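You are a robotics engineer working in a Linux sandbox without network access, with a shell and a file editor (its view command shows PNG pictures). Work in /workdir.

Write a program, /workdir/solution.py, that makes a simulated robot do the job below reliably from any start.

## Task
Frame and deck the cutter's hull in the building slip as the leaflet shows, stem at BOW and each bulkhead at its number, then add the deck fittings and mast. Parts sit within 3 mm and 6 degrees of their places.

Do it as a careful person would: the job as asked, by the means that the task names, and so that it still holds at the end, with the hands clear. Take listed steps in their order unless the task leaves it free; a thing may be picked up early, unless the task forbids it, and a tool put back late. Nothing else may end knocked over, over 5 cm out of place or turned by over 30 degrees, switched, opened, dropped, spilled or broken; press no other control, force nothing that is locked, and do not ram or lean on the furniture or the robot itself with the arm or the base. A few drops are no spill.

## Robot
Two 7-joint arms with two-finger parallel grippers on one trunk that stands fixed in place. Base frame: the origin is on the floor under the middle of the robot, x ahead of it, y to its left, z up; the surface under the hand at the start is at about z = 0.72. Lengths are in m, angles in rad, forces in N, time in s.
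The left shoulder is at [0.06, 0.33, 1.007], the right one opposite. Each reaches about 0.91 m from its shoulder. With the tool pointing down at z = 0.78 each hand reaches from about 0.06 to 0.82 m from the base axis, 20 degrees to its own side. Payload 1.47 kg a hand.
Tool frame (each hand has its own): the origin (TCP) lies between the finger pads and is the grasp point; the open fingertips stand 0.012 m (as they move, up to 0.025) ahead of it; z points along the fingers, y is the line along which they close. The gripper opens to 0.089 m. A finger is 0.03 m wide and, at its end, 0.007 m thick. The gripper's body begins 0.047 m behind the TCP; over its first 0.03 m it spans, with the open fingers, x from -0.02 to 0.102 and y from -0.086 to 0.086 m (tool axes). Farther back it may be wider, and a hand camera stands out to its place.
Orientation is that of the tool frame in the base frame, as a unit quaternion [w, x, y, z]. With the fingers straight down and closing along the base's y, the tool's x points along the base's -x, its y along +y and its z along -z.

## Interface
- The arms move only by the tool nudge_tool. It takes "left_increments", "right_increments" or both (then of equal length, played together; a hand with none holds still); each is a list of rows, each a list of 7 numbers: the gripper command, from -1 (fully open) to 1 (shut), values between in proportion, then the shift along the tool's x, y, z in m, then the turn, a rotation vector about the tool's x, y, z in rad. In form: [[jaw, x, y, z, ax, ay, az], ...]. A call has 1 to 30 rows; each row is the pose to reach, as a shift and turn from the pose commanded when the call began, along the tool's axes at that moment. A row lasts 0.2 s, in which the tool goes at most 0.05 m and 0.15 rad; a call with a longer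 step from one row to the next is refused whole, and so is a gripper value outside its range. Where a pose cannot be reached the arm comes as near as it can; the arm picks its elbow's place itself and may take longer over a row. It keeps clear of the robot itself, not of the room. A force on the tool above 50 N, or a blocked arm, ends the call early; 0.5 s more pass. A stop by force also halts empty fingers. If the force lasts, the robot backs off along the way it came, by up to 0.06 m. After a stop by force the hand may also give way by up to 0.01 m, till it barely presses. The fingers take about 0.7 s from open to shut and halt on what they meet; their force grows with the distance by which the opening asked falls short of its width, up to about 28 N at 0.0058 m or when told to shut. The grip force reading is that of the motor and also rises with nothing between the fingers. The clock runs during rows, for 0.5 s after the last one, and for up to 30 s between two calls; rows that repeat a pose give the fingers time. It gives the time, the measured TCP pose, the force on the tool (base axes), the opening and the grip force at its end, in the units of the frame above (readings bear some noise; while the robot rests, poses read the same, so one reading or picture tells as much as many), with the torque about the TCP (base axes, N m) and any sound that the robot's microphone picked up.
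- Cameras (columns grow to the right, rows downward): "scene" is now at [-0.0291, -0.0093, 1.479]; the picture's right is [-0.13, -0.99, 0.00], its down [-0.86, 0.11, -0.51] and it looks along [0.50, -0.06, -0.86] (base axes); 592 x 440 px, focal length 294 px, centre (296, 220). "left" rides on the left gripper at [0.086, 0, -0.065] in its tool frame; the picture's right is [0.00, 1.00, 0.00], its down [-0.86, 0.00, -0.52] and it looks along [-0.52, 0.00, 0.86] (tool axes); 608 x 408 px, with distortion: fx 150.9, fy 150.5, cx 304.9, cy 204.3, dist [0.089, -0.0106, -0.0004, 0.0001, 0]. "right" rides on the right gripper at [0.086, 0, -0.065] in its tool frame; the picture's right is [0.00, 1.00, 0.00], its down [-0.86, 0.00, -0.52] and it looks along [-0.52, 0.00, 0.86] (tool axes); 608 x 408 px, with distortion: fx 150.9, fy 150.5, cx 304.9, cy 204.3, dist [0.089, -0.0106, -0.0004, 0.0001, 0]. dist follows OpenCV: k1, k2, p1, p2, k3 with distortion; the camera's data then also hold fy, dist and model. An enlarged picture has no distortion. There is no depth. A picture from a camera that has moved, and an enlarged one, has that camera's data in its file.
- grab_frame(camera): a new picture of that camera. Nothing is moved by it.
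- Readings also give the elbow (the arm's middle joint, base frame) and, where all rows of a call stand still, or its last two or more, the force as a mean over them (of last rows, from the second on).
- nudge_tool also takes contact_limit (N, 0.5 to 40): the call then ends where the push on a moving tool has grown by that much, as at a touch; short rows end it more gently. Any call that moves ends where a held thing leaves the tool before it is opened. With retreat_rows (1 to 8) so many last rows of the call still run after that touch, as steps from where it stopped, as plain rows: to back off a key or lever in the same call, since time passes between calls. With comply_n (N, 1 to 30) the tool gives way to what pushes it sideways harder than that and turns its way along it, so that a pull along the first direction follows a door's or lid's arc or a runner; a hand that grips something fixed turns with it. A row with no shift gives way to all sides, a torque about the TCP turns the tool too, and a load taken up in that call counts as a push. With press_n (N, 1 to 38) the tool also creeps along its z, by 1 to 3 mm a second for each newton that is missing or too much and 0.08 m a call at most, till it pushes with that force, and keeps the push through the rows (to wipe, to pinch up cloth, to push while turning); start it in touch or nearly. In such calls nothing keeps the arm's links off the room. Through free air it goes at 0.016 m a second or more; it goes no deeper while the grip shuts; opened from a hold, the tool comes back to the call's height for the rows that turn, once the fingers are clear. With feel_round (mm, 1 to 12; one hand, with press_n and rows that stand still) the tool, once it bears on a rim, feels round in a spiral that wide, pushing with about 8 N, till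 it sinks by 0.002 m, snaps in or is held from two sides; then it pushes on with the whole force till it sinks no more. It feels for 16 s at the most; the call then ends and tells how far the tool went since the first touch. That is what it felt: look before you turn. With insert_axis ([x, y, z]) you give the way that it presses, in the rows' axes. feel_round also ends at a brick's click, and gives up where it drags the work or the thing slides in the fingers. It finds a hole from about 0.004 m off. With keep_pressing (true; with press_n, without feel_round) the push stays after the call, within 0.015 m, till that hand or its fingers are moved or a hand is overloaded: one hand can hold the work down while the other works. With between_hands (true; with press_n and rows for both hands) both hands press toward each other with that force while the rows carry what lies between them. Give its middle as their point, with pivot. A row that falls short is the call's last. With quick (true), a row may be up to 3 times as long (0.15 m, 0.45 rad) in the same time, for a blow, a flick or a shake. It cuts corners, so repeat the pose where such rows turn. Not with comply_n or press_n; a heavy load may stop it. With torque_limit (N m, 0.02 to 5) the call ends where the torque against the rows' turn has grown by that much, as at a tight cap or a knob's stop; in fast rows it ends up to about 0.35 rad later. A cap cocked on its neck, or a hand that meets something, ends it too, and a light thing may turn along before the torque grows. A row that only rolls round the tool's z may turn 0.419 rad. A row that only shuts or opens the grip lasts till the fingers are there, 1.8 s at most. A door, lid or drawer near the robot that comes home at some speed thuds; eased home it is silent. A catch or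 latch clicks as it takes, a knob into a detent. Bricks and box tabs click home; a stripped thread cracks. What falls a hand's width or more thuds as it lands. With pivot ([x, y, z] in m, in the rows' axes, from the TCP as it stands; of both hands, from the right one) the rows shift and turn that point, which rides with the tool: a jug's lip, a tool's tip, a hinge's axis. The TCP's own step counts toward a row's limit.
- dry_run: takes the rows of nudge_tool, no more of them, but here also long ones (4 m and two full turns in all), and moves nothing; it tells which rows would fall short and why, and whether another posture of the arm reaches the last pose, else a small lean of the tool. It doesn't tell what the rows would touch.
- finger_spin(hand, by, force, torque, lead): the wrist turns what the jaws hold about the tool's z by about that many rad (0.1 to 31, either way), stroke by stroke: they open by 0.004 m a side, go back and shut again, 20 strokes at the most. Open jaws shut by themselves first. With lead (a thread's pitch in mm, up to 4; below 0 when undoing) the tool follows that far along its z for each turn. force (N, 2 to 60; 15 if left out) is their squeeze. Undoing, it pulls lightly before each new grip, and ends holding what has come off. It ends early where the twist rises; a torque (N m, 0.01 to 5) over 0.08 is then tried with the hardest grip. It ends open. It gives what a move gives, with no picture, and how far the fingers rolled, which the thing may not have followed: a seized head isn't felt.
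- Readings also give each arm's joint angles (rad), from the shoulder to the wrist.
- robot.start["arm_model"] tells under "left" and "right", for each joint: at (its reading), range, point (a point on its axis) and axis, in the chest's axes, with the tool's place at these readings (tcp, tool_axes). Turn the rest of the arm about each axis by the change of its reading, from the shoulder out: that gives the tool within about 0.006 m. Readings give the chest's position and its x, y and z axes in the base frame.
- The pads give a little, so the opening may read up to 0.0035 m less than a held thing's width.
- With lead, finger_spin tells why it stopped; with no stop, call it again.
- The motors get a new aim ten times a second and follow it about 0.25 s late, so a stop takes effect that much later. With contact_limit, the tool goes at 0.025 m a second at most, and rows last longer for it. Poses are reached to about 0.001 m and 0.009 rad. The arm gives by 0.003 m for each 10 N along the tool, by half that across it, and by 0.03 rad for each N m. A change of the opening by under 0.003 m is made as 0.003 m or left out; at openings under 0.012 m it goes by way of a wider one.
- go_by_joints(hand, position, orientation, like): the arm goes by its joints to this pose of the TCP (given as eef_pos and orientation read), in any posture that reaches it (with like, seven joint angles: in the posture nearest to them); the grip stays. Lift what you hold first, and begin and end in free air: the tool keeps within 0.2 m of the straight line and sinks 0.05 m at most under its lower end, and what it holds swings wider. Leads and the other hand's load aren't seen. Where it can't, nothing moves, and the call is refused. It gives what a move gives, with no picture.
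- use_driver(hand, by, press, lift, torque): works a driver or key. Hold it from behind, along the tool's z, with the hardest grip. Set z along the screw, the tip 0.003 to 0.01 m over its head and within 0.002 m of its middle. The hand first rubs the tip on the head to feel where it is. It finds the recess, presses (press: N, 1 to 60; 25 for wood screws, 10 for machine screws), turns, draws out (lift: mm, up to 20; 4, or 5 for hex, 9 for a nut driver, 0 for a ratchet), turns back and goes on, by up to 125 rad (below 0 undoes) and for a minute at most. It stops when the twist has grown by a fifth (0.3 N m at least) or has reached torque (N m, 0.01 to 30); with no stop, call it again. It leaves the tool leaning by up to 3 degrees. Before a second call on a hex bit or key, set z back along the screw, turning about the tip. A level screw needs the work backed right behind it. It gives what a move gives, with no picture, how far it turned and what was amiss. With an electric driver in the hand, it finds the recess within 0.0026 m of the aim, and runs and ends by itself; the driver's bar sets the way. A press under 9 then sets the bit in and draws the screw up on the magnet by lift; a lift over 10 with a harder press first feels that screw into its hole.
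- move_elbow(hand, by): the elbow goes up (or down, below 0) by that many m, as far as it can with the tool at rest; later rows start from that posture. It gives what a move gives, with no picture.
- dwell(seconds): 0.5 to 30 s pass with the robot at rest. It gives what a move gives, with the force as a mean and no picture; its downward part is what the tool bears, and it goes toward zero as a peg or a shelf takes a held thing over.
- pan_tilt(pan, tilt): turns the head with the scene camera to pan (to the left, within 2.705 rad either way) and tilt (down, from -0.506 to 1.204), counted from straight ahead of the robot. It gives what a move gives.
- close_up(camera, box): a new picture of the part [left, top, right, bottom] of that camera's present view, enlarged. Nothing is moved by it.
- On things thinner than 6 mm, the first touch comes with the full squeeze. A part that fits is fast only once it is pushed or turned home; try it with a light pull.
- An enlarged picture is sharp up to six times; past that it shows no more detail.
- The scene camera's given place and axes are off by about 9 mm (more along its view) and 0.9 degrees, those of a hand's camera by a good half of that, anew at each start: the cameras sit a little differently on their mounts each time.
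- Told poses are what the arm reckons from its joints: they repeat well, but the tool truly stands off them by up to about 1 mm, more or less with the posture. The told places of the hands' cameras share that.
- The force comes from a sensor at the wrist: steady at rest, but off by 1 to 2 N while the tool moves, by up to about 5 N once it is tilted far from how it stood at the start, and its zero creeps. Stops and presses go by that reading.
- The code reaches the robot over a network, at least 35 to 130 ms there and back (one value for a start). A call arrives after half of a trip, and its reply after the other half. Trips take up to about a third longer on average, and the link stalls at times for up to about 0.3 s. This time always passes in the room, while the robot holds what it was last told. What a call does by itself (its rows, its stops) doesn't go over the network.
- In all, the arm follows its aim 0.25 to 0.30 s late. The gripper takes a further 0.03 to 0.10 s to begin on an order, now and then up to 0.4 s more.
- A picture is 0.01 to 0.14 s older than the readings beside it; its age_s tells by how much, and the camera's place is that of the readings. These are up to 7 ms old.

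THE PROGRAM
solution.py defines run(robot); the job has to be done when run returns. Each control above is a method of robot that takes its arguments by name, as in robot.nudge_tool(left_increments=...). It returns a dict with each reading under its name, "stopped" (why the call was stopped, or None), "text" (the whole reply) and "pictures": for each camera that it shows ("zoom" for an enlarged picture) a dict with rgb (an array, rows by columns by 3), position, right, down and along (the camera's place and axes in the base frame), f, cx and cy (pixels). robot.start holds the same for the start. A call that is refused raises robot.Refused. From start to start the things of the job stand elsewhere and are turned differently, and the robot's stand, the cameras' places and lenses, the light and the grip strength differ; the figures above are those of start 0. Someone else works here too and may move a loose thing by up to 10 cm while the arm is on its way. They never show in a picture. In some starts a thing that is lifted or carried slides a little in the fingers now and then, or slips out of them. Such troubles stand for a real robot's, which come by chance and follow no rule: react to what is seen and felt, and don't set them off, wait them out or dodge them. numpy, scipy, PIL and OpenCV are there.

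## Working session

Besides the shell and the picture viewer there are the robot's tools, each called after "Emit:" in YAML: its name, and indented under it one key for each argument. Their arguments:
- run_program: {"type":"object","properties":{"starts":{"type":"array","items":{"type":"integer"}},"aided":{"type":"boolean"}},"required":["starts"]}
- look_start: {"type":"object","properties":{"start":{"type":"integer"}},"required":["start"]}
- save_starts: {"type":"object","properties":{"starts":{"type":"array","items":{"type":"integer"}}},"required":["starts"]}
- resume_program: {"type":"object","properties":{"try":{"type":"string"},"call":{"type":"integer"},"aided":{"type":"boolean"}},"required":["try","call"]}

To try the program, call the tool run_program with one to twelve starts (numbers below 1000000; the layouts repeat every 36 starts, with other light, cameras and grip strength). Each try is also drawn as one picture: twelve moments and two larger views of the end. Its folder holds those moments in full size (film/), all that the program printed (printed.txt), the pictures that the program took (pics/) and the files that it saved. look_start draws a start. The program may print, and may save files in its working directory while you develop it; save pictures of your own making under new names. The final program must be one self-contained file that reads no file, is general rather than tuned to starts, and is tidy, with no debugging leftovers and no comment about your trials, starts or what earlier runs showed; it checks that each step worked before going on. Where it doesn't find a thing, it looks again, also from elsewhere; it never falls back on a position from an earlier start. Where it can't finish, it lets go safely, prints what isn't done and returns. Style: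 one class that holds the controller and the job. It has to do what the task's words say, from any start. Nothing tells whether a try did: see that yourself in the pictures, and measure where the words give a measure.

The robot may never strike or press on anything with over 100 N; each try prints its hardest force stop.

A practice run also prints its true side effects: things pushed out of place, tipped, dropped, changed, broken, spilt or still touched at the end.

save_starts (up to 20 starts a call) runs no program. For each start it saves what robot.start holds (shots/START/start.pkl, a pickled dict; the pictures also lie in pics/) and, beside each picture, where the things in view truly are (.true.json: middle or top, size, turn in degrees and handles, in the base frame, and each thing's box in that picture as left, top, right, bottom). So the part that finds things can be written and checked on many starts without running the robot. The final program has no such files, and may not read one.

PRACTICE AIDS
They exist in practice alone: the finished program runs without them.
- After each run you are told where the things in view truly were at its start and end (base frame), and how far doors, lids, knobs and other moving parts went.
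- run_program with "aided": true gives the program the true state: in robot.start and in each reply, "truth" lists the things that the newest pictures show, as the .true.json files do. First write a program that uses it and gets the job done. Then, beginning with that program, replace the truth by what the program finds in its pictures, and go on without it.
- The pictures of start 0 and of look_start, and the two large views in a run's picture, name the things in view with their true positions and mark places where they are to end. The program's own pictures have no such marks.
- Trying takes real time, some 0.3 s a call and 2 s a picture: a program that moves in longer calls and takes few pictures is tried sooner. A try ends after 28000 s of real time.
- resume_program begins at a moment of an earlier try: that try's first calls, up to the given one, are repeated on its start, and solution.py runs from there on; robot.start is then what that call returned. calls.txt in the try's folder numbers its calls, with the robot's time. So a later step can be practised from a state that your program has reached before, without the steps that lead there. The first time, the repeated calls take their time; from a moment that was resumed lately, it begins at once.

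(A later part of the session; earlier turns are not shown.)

```bash
cd /workdir; ls; for f in src/*.py; do echo "=== $f"; cat $f; done
```

```text
dev
mk.sh
mont.py
pics
runs
shots
solution.py
src
start0
tab.py
=== src/a_geom.py
from types import SimpleNamespace

import cv2
import numpy as np
from scipy.optimize import least_squares
from scipy.spatial.transform import Rotation

MM = 0.001
DEG = np.pi / 180
UP = np.array([0.0, 0.0, 1.0])


# ---------------------------------------------------------------- poses

def pose(position=(0, 0, 0), rotation=None):
    T = np.eye(4)
    T[:3, 3] = position
    if rotation is not None:
        T[:3, :3] = rotation
    return T


def shift(x=0.0, y=0.0, z=0.0):
    return pose((x, y, z))


def turn(x=0.0, y=0.0, z=0.0):
    return pose(rotation=Rotation.from_rotvec([x, y, z]).as_matrix())


def from_vector(v):
    """The pose with shift v[:3] and rotation vector v[3:]."""
    return shift(*v[:3]) @ turn(*v[3:])


def to_vector(T):
    return np.r_[T[:3, 3], Rotation.from_matrix(T[:3, :3]).as_rotvec()]


def inv(T):
    return pose(-T[:3, :3].T @ T[:3, 3], T[:3, :3].T)


def apply(T, points):
    return np.asarray(points) @ T[:3, :3].T + T[:3, 3]


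def unit(v):
    return v / np.maximum(np.linalg.norm(v, axis=-1, keepdims=True), 1e-12)


def yaw_of(T):
    return np.arctan2(T[1, 0] - T[0, 1], T[0, 0] + T[1, 1])


def gap(A, B):
    """Distance and angle between two poses."""
    v = to_vector(inv(A) @ B)
    return np.linalg.norm(v[:3]), np.linalg.norm(v[3:])


# ---------------------------------------------------------------- solid models (given in mm)

PLANES = {"x": (1, 2, 0), "y": (0, 2, 1), "z": (0, 1, 2)}
CELL = 0.25


def rectangle(u0, u1, v0, v1):
    return [(u0, v0), (u1, v0), (u1, v1), (u0, v1)]


def circle(u, v, radius, corners=20):
    angles = np.arange(corners) * 2 * np.pi / corners
    return list(zip(u + radius * np.cos(angles), v + radius * np.sin(angles)))


def mirrored(half):
    """A whole outline from the half of it on the positive side of its first coordinate."""
    return list(half) + [(-u, v) for u, v in reversed(half) if u > 0]


def prism(axis, outline, low, high, colour, rim=None, holes=(), edges=True):
    """An outline with holes, drawn out along an axis. Its sides have the colour rim."""
    loops = []
    for k, loop in enumerate([outline, *holes]):
        loop = np.array(loop, float)
        area = np.sum(loop[:, 0] * np.roll(loop[:, 1], -1) - loop[:, 1] * np.roll(loop[:, 0], -1))
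        loops.append(loop if (area > 0) == (k == 0) else loop[::-1])
    corner = np.r_[loops[0].min(0), low]
    far = np.r_[loops[0].max(0), high]
    mask = np.zeros(np.ceil((far - corner)[1::-1] / CELL).astype(int) + 1, np.uint8)
    cv2.fillPoly(mask, [np.round((loop - corner[:2]) / CELL).astype(np.int32) for loop in loops], 1)
    mask = cv2.erode(mask, np.ones((3, 3)), borderValue=0)
    return SimpleNamespace(axes=np.eye(3)[list(PLANES[axis])], loops=loops, corner=corner, far=far,
                           mask=mask, colour=colour, rim=rim or colour, edges=edges)


def box(x0, x1, y0, y1, z0, z1, colour, **more):
    return prism("z", rectangle(x0, x1, y0, y1), z0, z1, colour, **more)


def prism_edges(solid):
    """Rows of: both ends, and the normal and breadth of the two faces that meet there."""
    rows = []
    low, high = solid.corner[2], solid.far[2]
    for loop in solid.loops:
        along = np.roll(loop, -1, 0) - loop
        length = np.linalg.norm(along, axis=1)
        normal = np.c_[unit(along)[:, ::-1] * (1, -1), np.zeros(len(loop))]
        for k, (a, b) in enumerate(zip(loop, loop + along)):
            rows.append([(*a, low), (*b, low), -UP, normal[k], 50, high - low])
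            rows.append([(*a, high), (*b, high), UP, normal[k], 50, high - low])
            rows.append([(*a, low), (*a, high), normal[k - 1], normal[k], length[k - 1], length[k]])
    return [np.r_[(np.array(row[:4]) @ solid.axes).ravel(), row[4:]] for row in rows]


def model(solids, marks=()):
    """A part made of prisms and of printed patches, each given as (corners, normal, colour)."""
    rows = [row for solid in solids if solid.edges for row in prism_edges(solid)]
    for corners, normal, _ in marks:
        rows += [np.r_[a, b, normal, normal, 50, 50] for a, b in zip(corners, np.roll(corners, -1, 0))]
    rows = np.array(rows)
    length = np.linalg.norm(rows[:, 3:6] - rows[:, :3], axis=1)
    count = np.where(length < 0.6, 0, np.ceil(np.minimum(length / 1.5, 2.2 * np.sqrt(length)))).astype(int)
    edge = np.repeat(np.arange(len(rows)), count)
    fraction = np.concatenate([(np.arange(n) + 0.75) / (n + 0.5) for n in count])
    start, end = rows[edge, :3], rows[edge, 3:6]
    normals = rows[edge, 6:12].reshape(-1, 2, 3)
    bend = np.sum(normals[:, 0] * normals[:, 1], 1)
    points = (start + (end - start) * fraction[:, None]) * MM
    corners = np.vstack([np.c_[s.loops[0], np.full(len(s.loops[0]), w)] @ s.axes
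                         for s in solids for w in (s.corner[2], s.far[2])]) * MM
    return SimpleNamespace(solids=solids, marks=marks, points=points, tangents=unit(end - start),
                           normals=normals, breadths=rows[edge, 12:] * MM, corners=corners,
                           rounded=(bend > 0.85) & (bend < 0.99999), rows=rows, edge=edge, fraction=fraction)


def hidden(points, eye, bodies):
    """Which points lie in, or from the eye behind, one of the bodies, given as (model, pose)."""
    result = np.zeros(len(points), bool)
    steps = np.linspace(0.02, 0.98, 14)[:, None, None]
    for shape, T in bodies:
        local, local_eye = apply(inv(T), points) / MM, apply(inv(T), eye) / MM
        for solid in shape.solids:
            start = local @ solid.axes.T
            ray = solid.axes @ local_eye - start
            ray[np.abs(ray) < 1e-9] = 1e-9
            inset = min(0.2, (solid.far[2] - solid.corner[2]) / 4)
            a, b = (solid.corner + inset - start) / ray, (solid.far - inset - start) / ray
            enter = np.maximum(np.minimum(a, b).max(1), 0)
            leave = np.minimum(np.maximum(a, b).min(1), 1)
            k = np.flatnonzero((enter < leave) & ~result)
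            if len(k):
                t = enter[k, None] + steps * (leave - enter)[k, None]
                cell = np.round((start[k, :2] + t * ray[k, :2] - solid.corner[:2]) / CELL).astype(int)
                result[k] = solid.mask[cell[..., 1], cell[..., 0]].any(0)
    return result
=== src/b_kit.py


# ---------------------------------------------------------------- the kit (mm; x to the bow, z up)

SLOTS = {number: 198.0 - 38 * number for number in range(1, 10)}
TRANSOM_SLOT = -170.0
BEAMS = {1: 62, 2: 84, 3: 100, 4: 110, 5: 114, 6: 106, 7: 96, 8: 88, 9: 76}
SHEER = 70.0
MAST_AT = 65.0


def slip_model():
    rail = [(2.75, 0), (17.9, 0), (17.9, 2), (7.05, 2), (7.05, 13.4), (4.25, 13.4), (2.75, 10.3)]
    solids = [box(-197, 213, -44.9, 44.9, -13.5, 0, "white"),
              prism("y", [(180.5, 0), (190, 0), (190, 9), (183, 9), (180.5, 5.8)], -7, 7, "black"),
              prism("y", [(-180.5, 0), (-188, 0), (-188, 13.2), (-183, 13.2), (-180.5, 10)], -7, 7, "black")]
    for side in (1, -1):
        solids.append(prism("x", [(side * y, z) for y, z in rail], -175, 175, "metal"))
        solids += [prism("z", circle(x, side * 13, 2.85, 12), 2, 3.4, "black") for x in (-163, -49, 65, 141)]
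    return model(solids)


def notch(middle, half, top, floor, chamfer):
    """The corners of a slot with a chamfered mouth, from its positive side to its negative one."""
    lip = top - np.sign(top - floor) * chamfer
    return [(middle + half + chamfer, top), (middle + half, lip), (middle + half, floor),
            (middle - half, floor), (middle - half, lip), (middle - half - chamfer, top)]


def keel_model():
    outline = [(-180, SHEER), (-180, 0), (180, 0), (180, 11), (190, 22.2), (202, 48.2), (206, 82), (197, 82),
               (197, SHEER)]
    for x in [*SLOTS.values(), TRANSOM_SLOT]:
        outline += notch(x, 2.77, SHEER, 44, 1.2)
    step = rectangle(MAST_AT - 5.35, MAST_AT + 5.35, -5.35, 5.35)
    return model([prism("y", outline, -2.5, 2.5, "ply", "edge"),
                  box(MAST_AT - 9, MAST_AT + 9, -9, 9, 36.2, SHEER, "edge", holes=[step]),
                  *[prism("z", circle(x, 0, 2), SHEER, 78, "brass", edges=False) for x in (-158, -43, -19, 180)]])


def bulkhead_model(beam):
    """Its origin is the middle of its top edge."""
    curve = [(0.15, -54), (0.32, -51.5), (0.54, -45), (0.72, -37), (0.86, -27), (0.96, -16), (1, -7), (1, 0)]
    half = [(0, -26), (2.75, -26), (2.75, -52.8), (3.95, -54)] + [(u * beam / 2, v) for u, v in curve]
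    return model([prism("x", mirrored(half + notch(20, 3.25, 0, -10, 1)), -2.5, 2.5, "ply", "edge")])


# ---------------------------------------------------------------- the robot's build

SHOULDERS = {"left": np.array([0.06, 0.33, 1.007]), "right": np.array([0.06, -0.33, 1.007])}
OPEN = 0.0887
MOUNT = pose((0.086, 0, -0.065), Rotation.from_matrix([[0, -0.8564, -0.5163], [1, 0, 0],
                                                       [0, -0.5163, 0.8564]]).as_matrix())


def fingertip(opening):
    """How far the fingertips stand ahead of the TCP: they swing on 55 mm links."""
    return np.sqrt(0.055 ** 2 - (0.0355 - (OPEN - opening) / 2) ** 2) - 0.030


def fingers_model(opening):
    inner, tip = opening / 2 / MM + 0.2, fingertip(opening) / MM + 1.5
    outline = [(inner, tip), (inner + 9, tip), (inner + 22, tip - 40), (inner + 50, -50), (inner, -50)]
    return model([prism("x", [(side * y, z) for y, z in outline], -17, 17, "black") for side in (1, -1)])


def pointing_down(position, azimuth):
    """The tool pose with the fingers straight down and the hand's camera toward an azimuth."""
    return pose(position) @ turn(z=azimuth) @ turn(x=np.pi)


def azimuth_of(T):
    return np.arctan2(T[1, 0] + T[0, 1], T[0, 0] - T[1, 1])


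def wrap(angle):
    return (angle + np.pi) % (2 * np.pi) - np.pi


def heading(hand, position):
    return np.arctan2(*(position - SHOULDERS[hand])[1::-1])


def wrist_turn(hand, T):
    """The last joint's angle from the middle of its range, with the elbow up."""
    return wrap(azimuth_of(T) - heading(hand, T[:3, 3]))


def stretch(hand, T):
    """The distance from shoulder to wrist at a tool pose."""
    shoulder = apply(inv(T), SHOULDERS[hand])
    return np.hypot(np.hypot(*shoulder[:2]) - 0.076, shoulder[2] + 0.247)


def ease(hand, T):
    """The room (m) that an arm has left to its limits at a tool pose; below 0 it cannot get there."""
    span = stretch(hand, T)
    return min(0.645 - span, span - 0.19, 0.15 * (2.85 - abs(wrist_turn(hand, T))))
=== src/c_vision.py


# ---------------------------------------------------------------- fitting models to pictures

def project(view, points):
    """Pixels and depths of points of the base frame."""
    local = apply(inv(view.camera), points)
    depth = np.maximum(local[..., 2], 1e-4)
    return view.f * local[..., :2] / depth[..., None] + view.centre, depth


def in_picture(view, pixels, margin):
    size = np.array(view.image.shape[1::-1])
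    return np.all((pixels >= margin) & (pixels <= size - 1 - margin), axis=-1)


def visible_edges(view, shape, T, others, most=700):
    """Indices of the edge points of a model that show as a clean line in a view."""
    eye = view.camera[:3, 3]
    points = apply(T, shape.points)
    pixels, depth = project(view, points)
    sight = unit(apply(inv(T), eye) - shape.points)
    facing = np.einsum("nkd,nd->nk", shape.normals, sight)
    breadth = facing * shape.breadths * (view.f / depth)[:, None]
    front = breadth > 0.7
    sliver = (front & (breadth < 3.0)).any(1)
    outline = (facing[:, 0] > 0) != (facing[:, 1] > 0)
    lengthwise = np.abs(np.sum(shape.tangents * sight, 1)) > 0.96
    keep = np.where(shape.rounded, outline, front.any(1) & ~sliver) & ~lengthwise
    index = np.flatnonzero(keep & in_picture(view, pixels, 4) & (depth > 0.02))
    index = index[~hidden(points[index], eye, [(shape, T), *others, *view.fingers])]
    if len(index) > most:
        index = index[np.linspace(0, len(index) - 1, most).astype(int)]
    return index


def edge_profiles(view, shape, T, index, reach):
    """For edge points: the edge strength across each, out to reach (m), and how many
    pixels the point goes across for each unit of a small shift and turn of the model."""
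    local = shape.points[index]
    points = apply(T, local)
    pixels, depth = project(view, points)
    along = unit(project(view, points + 1e-4 * shape.tangents[index] @ T[:3, :3].T)[0] - pixels)
    across = along[:, ::-1] * (1, -1)
    slope = np.c_[across * view.f, -np.sum(across * (pixels - view.centre), 1)] / depth[:, None]
    slope = slope @ view.camera[:3, :3].T @ T[:3, :3]
    radius = int(np.clip(reach * view.f / np.median(depth), 4, 70))
    offsets = np.arange(-radius - 1, radius + 2)[None, :, None]
    colours = 0
    for slide in (-1.5, 0, 1.5):
        grid = ((pixels + slide * along)[:, None] + offsets * across[:, None]).astype(np.float32)
        colours = colours + cv2.remap(view.image, grid, None, cv2.INTER_LINEAR,
                                      borderMode=cv2.BORDER_REPLICATE) / 3
    strength = np.linalg.norm(colours[:, 2:] - colours[:, :-2], axis=2) / 2
    return strength, np.c_[slope, np.cross(local, slope)], radius, across, pixels


def edge_peaks(strength, radius, keep=6):
    """Places (pixels from the middle) and weights of the strongest edges in each profile."""
    before, middle, after = strength[:, :-2], strength[:, 1:-1], strength[:, 2:]
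    height = np.where((middle >= before) & (middle > after), middle, 0)
    fine = 0.5 * (before - after) / np.minimum(before - 2 * middle + after, -1e-9)
    order = np.argsort(-height, axis=1)[:, :keep]
    place = order + 1 - radius + np.clip(np.take_along_axis(fine, order, 1), -0.5, 0.5)
    return place, edge_weight(np.take_along_axis(height, order, 1))


def edge_weight(strength):
    return strength ** 2 / (strength ** 2 + 0.022 ** 2)


def search(views, shape, T, spread, others):
    """The pose near T, within about 2.5 times the spread, whose edges lie best on the pictures'."""
    size = np.abs(shape.points).max(0)
    lever = np.r_[1, 1, 1, max(size[1:]), max(size[::2]), max(size[:2])]
    reach = 2.5 * np.linalg.norm(spread * lever)
    tables = []
    for view in views:
        index = visible_edges(view, shape, T, others, 350)
        if len(index) > 5:
            strength, slope, radius, _, _ = edge_profiles(view, shape, T, index, reach)
            weight = edge_weight(strength).astype(np.float32)
            tables.append((weight - cv2.blur(weight, (21, 1)), slope, radius))
    random = np.random.default_rng(0)
    trials = np.r_[np.zeros((1, 6)), random.uniform(-2.5, 2.5, (3000, 6))] * spread
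    for blur in (2.5, 1.8, 1.2, 0.8):
        score = -0.002 * np.sum((trials / spread) ** 2, 1)
        for weight, slope, radius in tables:
            soft = cv2.GaussianBlur(weight, (0, 0), blur, sigmaY=0.01) * np.sqrt(blur)
            column = np.clip(np.round(trials @ slope.T + radius), 0, 2 * radius).astype(int)
            score = score + soft[np.arange(len(soft)), column].mean(1) / len(tables)
        best = trials[np.argsort(-score)[:30]]
        trials = np.r_[best, np.repeat(best, 40, 0) + random.normal(size=(1200, 6)) * spread * blur / 7]
    return T @ from_vector(best[0])


def fit(views, shape, guess, spread, others=(), wide=True):
    """Fit a model's edges to pictures. The spread tells how far off the guess may be (shifts
    and turns, in the model's axes). Gives the pose, its information matrix, and the share of
    the model's edge points that lie on an edge."""
    spread = np.asarray(spread, float)
    T = search(views, shape, guess, spread, others) if wide else guess
    prior = np.diag(1 / spread ** 2)
    for widths in ((5, 3.5, 2.5), (2.5, 1.8, 1.2), (1.2, 0.9, 0.7, 0.7)):
        places, weights, slopes = [], [], []
        for view in views:
            index = visible_edges(view, shape, T, others)
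            if len(index) > 5:
                strength, slope, radius, _, _ = edge_profiles(view, shape, T, index, 0)
                place, weight = edge_peaks(strength, radius)
                places.append(place), weights.append(weight), slopes.append(slope)
        if not places:
            return SimpleNamespace(pose=guess, information=prior, share=0.0, count=0)
        place, weight, slope = map(np.concatenate, (places, weights, slopes))
        step, strayed = np.zeros(6), to_vector(inv(guess) @ T)
        for width in widths:
            miss = place - (slope @ step)[:, None]
            claim = weight * np.exp(-0.5 * (miss / width) ** 2)
            claim /= claim.sum(1, keepdims=True) + 0.25
            trust = min(1.0, 60 / len(slope)) / (0.6 * width) ** 2
            information = trust * (slope.T * claim.sum(1)) @ slope + prior
            pull = trust * slope.T @ np.sum(claim * miss, 1) - prior @ (strayed + step)
            step = step + np.linalg.solve(information, pull)
        T = T @ from_vector(step)
    miss = place - (slope @ step)[:, None]
    share = np.mean(np.max(weight * (np.abs(miss) < 1.0), 1))
    return SimpleNamespace(pose=T, information=information, share=share, count=len(slope))


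def make_view(picture, correction, fingers=()):
    axes = np.array([picture["right"], picture["down"], picture["along"]]).T
    told = pose(picture["position"], Rotation.from_matrix(axes).as_matrix())
    image = cv2.GaussianBlur(np.log(picture["rgb"].astype(np.float32) + 25), (0, 0), 0.7)
    return SimpleNamespace(image=image, rgb=picture["rgb"], told=told, camera=told @ correction, f=picture["f"],
                           centre=np.array([picture["cx"], picture["cy"]]) - 0.5, fingers=fingers)


def solve_mount(views, poses):
    """How a hand's camera sits off its told place, from the poses at which its views show one
    resting thing. Gives that correction, the thing's pose and the worst miss (m)."""
    seen = [inv(view.camera) @ T for view, T in zip(views, poses)]
    anchors = [shift(*apply(inv(T), view.tool[:3, 3])[:2]) for view, T in zip(views, poses)]

    def misses(x):
        rows = [to_vector(inv(poses[0] @ from_vector(x[6:]) @ anchor) @ view.told @ from_vector(x[:6]) @ T @ anchor)
                for view, T, anchor in zip(views, seen, anchors)]
        return np.array(rows)

    def costs(x):
        return np.r_[(misses(x) / ([0.0004] * 3 + [0.0015] * 3)).ravel(), x[:3] / 0.01, x[3:6] / 0.015]

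    x = least_squares(costs, np.zeros(12), loss="soft_l1", x_scale=0.001).x
    return from_vector(x[:6]), poses[0] @ from_vector(x[6:]), np.linalg.norm(misses(x)[:, :3], axis=1).max()
=== src/d_arm.py


class Shipwright:
    """Drives the robot and builds the hull."""

    def __init__(self, robot):
        self.robot = robot
        self.state = robot.start
        self.opening = {hand: OPEN for hand in SHOULDERS}
        self.correction = {camera: np.eye(4) for camera in ("left", "right", "scene")}

    # ------------------------------------------------------------ moving

    def tool(self, hand):
        w, x, y, z = self.state[hand + "_orientation"]
        return pose(self.state[hand + "_eef_pos"], Rotation.from_quat([x, y, z, w]).as_matrix())

    def width(self, hand):
        return self.state[hand + "_gripper_width"]

    def force(self, hand):
        return np.array(self.state[hand + "_contact_force"])

    def follow(self, hand, path, **options):
        """Take a tool through poses, a row each. Tells whether no call was cut short."""
        jaw = float(np.clip(1 - 2 * self.opening[hand] / OPEN, -1, 1))
        for first in range(0, len(path), 20):
            here = inv(self.tool(hand))
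            rows = [[jaw, *map(float, to_vector(here @ T))] for T in path[first:first + 20]]
            self.state = self.robot.nudge_tool(**{hand + "_increments": rows}, **options)
            if self.state["stopped"]:
                return False
        return True

    def line(self, hand, start, goal, step=0.04):
        """Poses along a straight line; the wrist turns the way round that its range allows."""
        tilts = [to_vector(turn(z=-azimuth_of(T)) @ pose(rotation=T[:3, :3]) @ turn(x=np.pi))[3:]
                 for T in (start, goal)]
        turns = [wrist_turn(hand, T) for T in (start, goal)]
        direct = abs(turns[1] - turns[0]) > np.pi and gap(start, goal)[1] < 0.3
        turns[1] = turns[0] + wrap(turns[1] - turns[0]) if direct else turns[1]
        for count in range(1, 400):
            path = [start]
            for s in np.arange(1, count + 1) / count:
                position = start[:3, 3] + s * (goal - start)[:3, 3]
                azimuth = heading(hand, position) + turns[0] + s * (turns[1] - turns[0])
                tilt = tilts[0] + s * (tilts[1] - tilts[0])
                path.append(pose(position) @ turn(z=azimuth) @ turn(*tilt) @ turn(x=np.pi))
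            if np.all(np.array([gap(a, b) for a, b in zip(path, path[1:])]) <= (step, 0.13)):
                return path[1:]

    def move(self, hand, *goals, step=0.04, **options):
        path = [self.tool(hand)]
        for goal in goals:
            path += self.line(hand, path[-1], goal, step)
        return self.follow(hand, path[1:], **options)

    def settle(self, hand, goal, tolerance=0.0003):
        """Trim the tool onto a pose that it has nearly reached."""
        for _ in range(3):
            distance, angle = gap(self.tool(hand), goal)
            if distance < tolerance and angle < 0.003:
                break
            self.move(hand, goal, goal)

    def grip(self, hand, opening):
        self.opening[hand] = opening
        self.follow(hand, [self.tool(hand)] * 2)

    def reset_posture(self, hand, goal):
        """Go by the joints to a pose, into the posture with the elbow up."""
        mirror = 1 if hand == "right" else -1
        like = [mirror * heading(hand, goal[:3, 3]), 0.0, 0.0, 2.2, 0.0, 1.0, -mirror * wrist_turn(hand, goal)]
        x, y, z, w = Rotation.from_matrix(goal[:3, :3]).as_quat()
        self.state = self.robot.go_by_joints(hand=hand, position=goal[:3, 3].tolist(),
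                                             orientation=[w, x, y, z], like=list(map(float, like)))

    # ------------------------------------------------------------ looking

    def picture(self, hand, points, margin=0.006):
        """An enlarged picture of a hand's camera that takes in some points."""
        lens = self.robot.start["pictures"][hand]
        local = apply(inv(self.tool(hand) @ MOUNT @ self.correction[hand]), points)
        local = local[local[:, 2] > 0.02]
        flat = local[:, :2] / local[:, 2:]
        flat = np.clip(np.r_[flat - margin / local[:, 2:], flat + margin / local[:, 2:]], (-1.7, -1.2), (1.7, 1.2))
        low, high = flat.min(0), flat.max(0)
        middle, half = (low + high) / 2, np.maximum((high - low) / 2, (0.3, 0.2))
        half = max(half / (1, 0.67)) * np.array([1, 0.67])
        middle = np.clip(middle, np.minimum(half - (1.7, 1.2), 0), np.maximum((1.7, 1.2) - half, 0))
        rim = middle + half * np.array([(-1, 0), (1, 0), (0, -1), (0, 1)])
        square = np.sum(rim ** 2, 1, keepdims=True)
        pixels = rim * (1 + lens["dist"][0] * square + lens["dist"][1] * square ** 2) * lens["f"]
        pixels = np.clip(pixels + (lens["cx"], lens["cy"]), 0, lens["rgb"].shape[1::-1])
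        window = [int(round(value)) for value in (*pixels.min(0), *pixels.max(0))]
        zoom = self.robot.close_up(camera=hand, box=window)["pictures"]["zoom"]
        view = make_view(zoom, self.correction[hand])
        view.tool = view.told @ inv(MOUNT)
        view.fingers = [(fingers_model(self.width(hand)), view.tool)]
        return view
```

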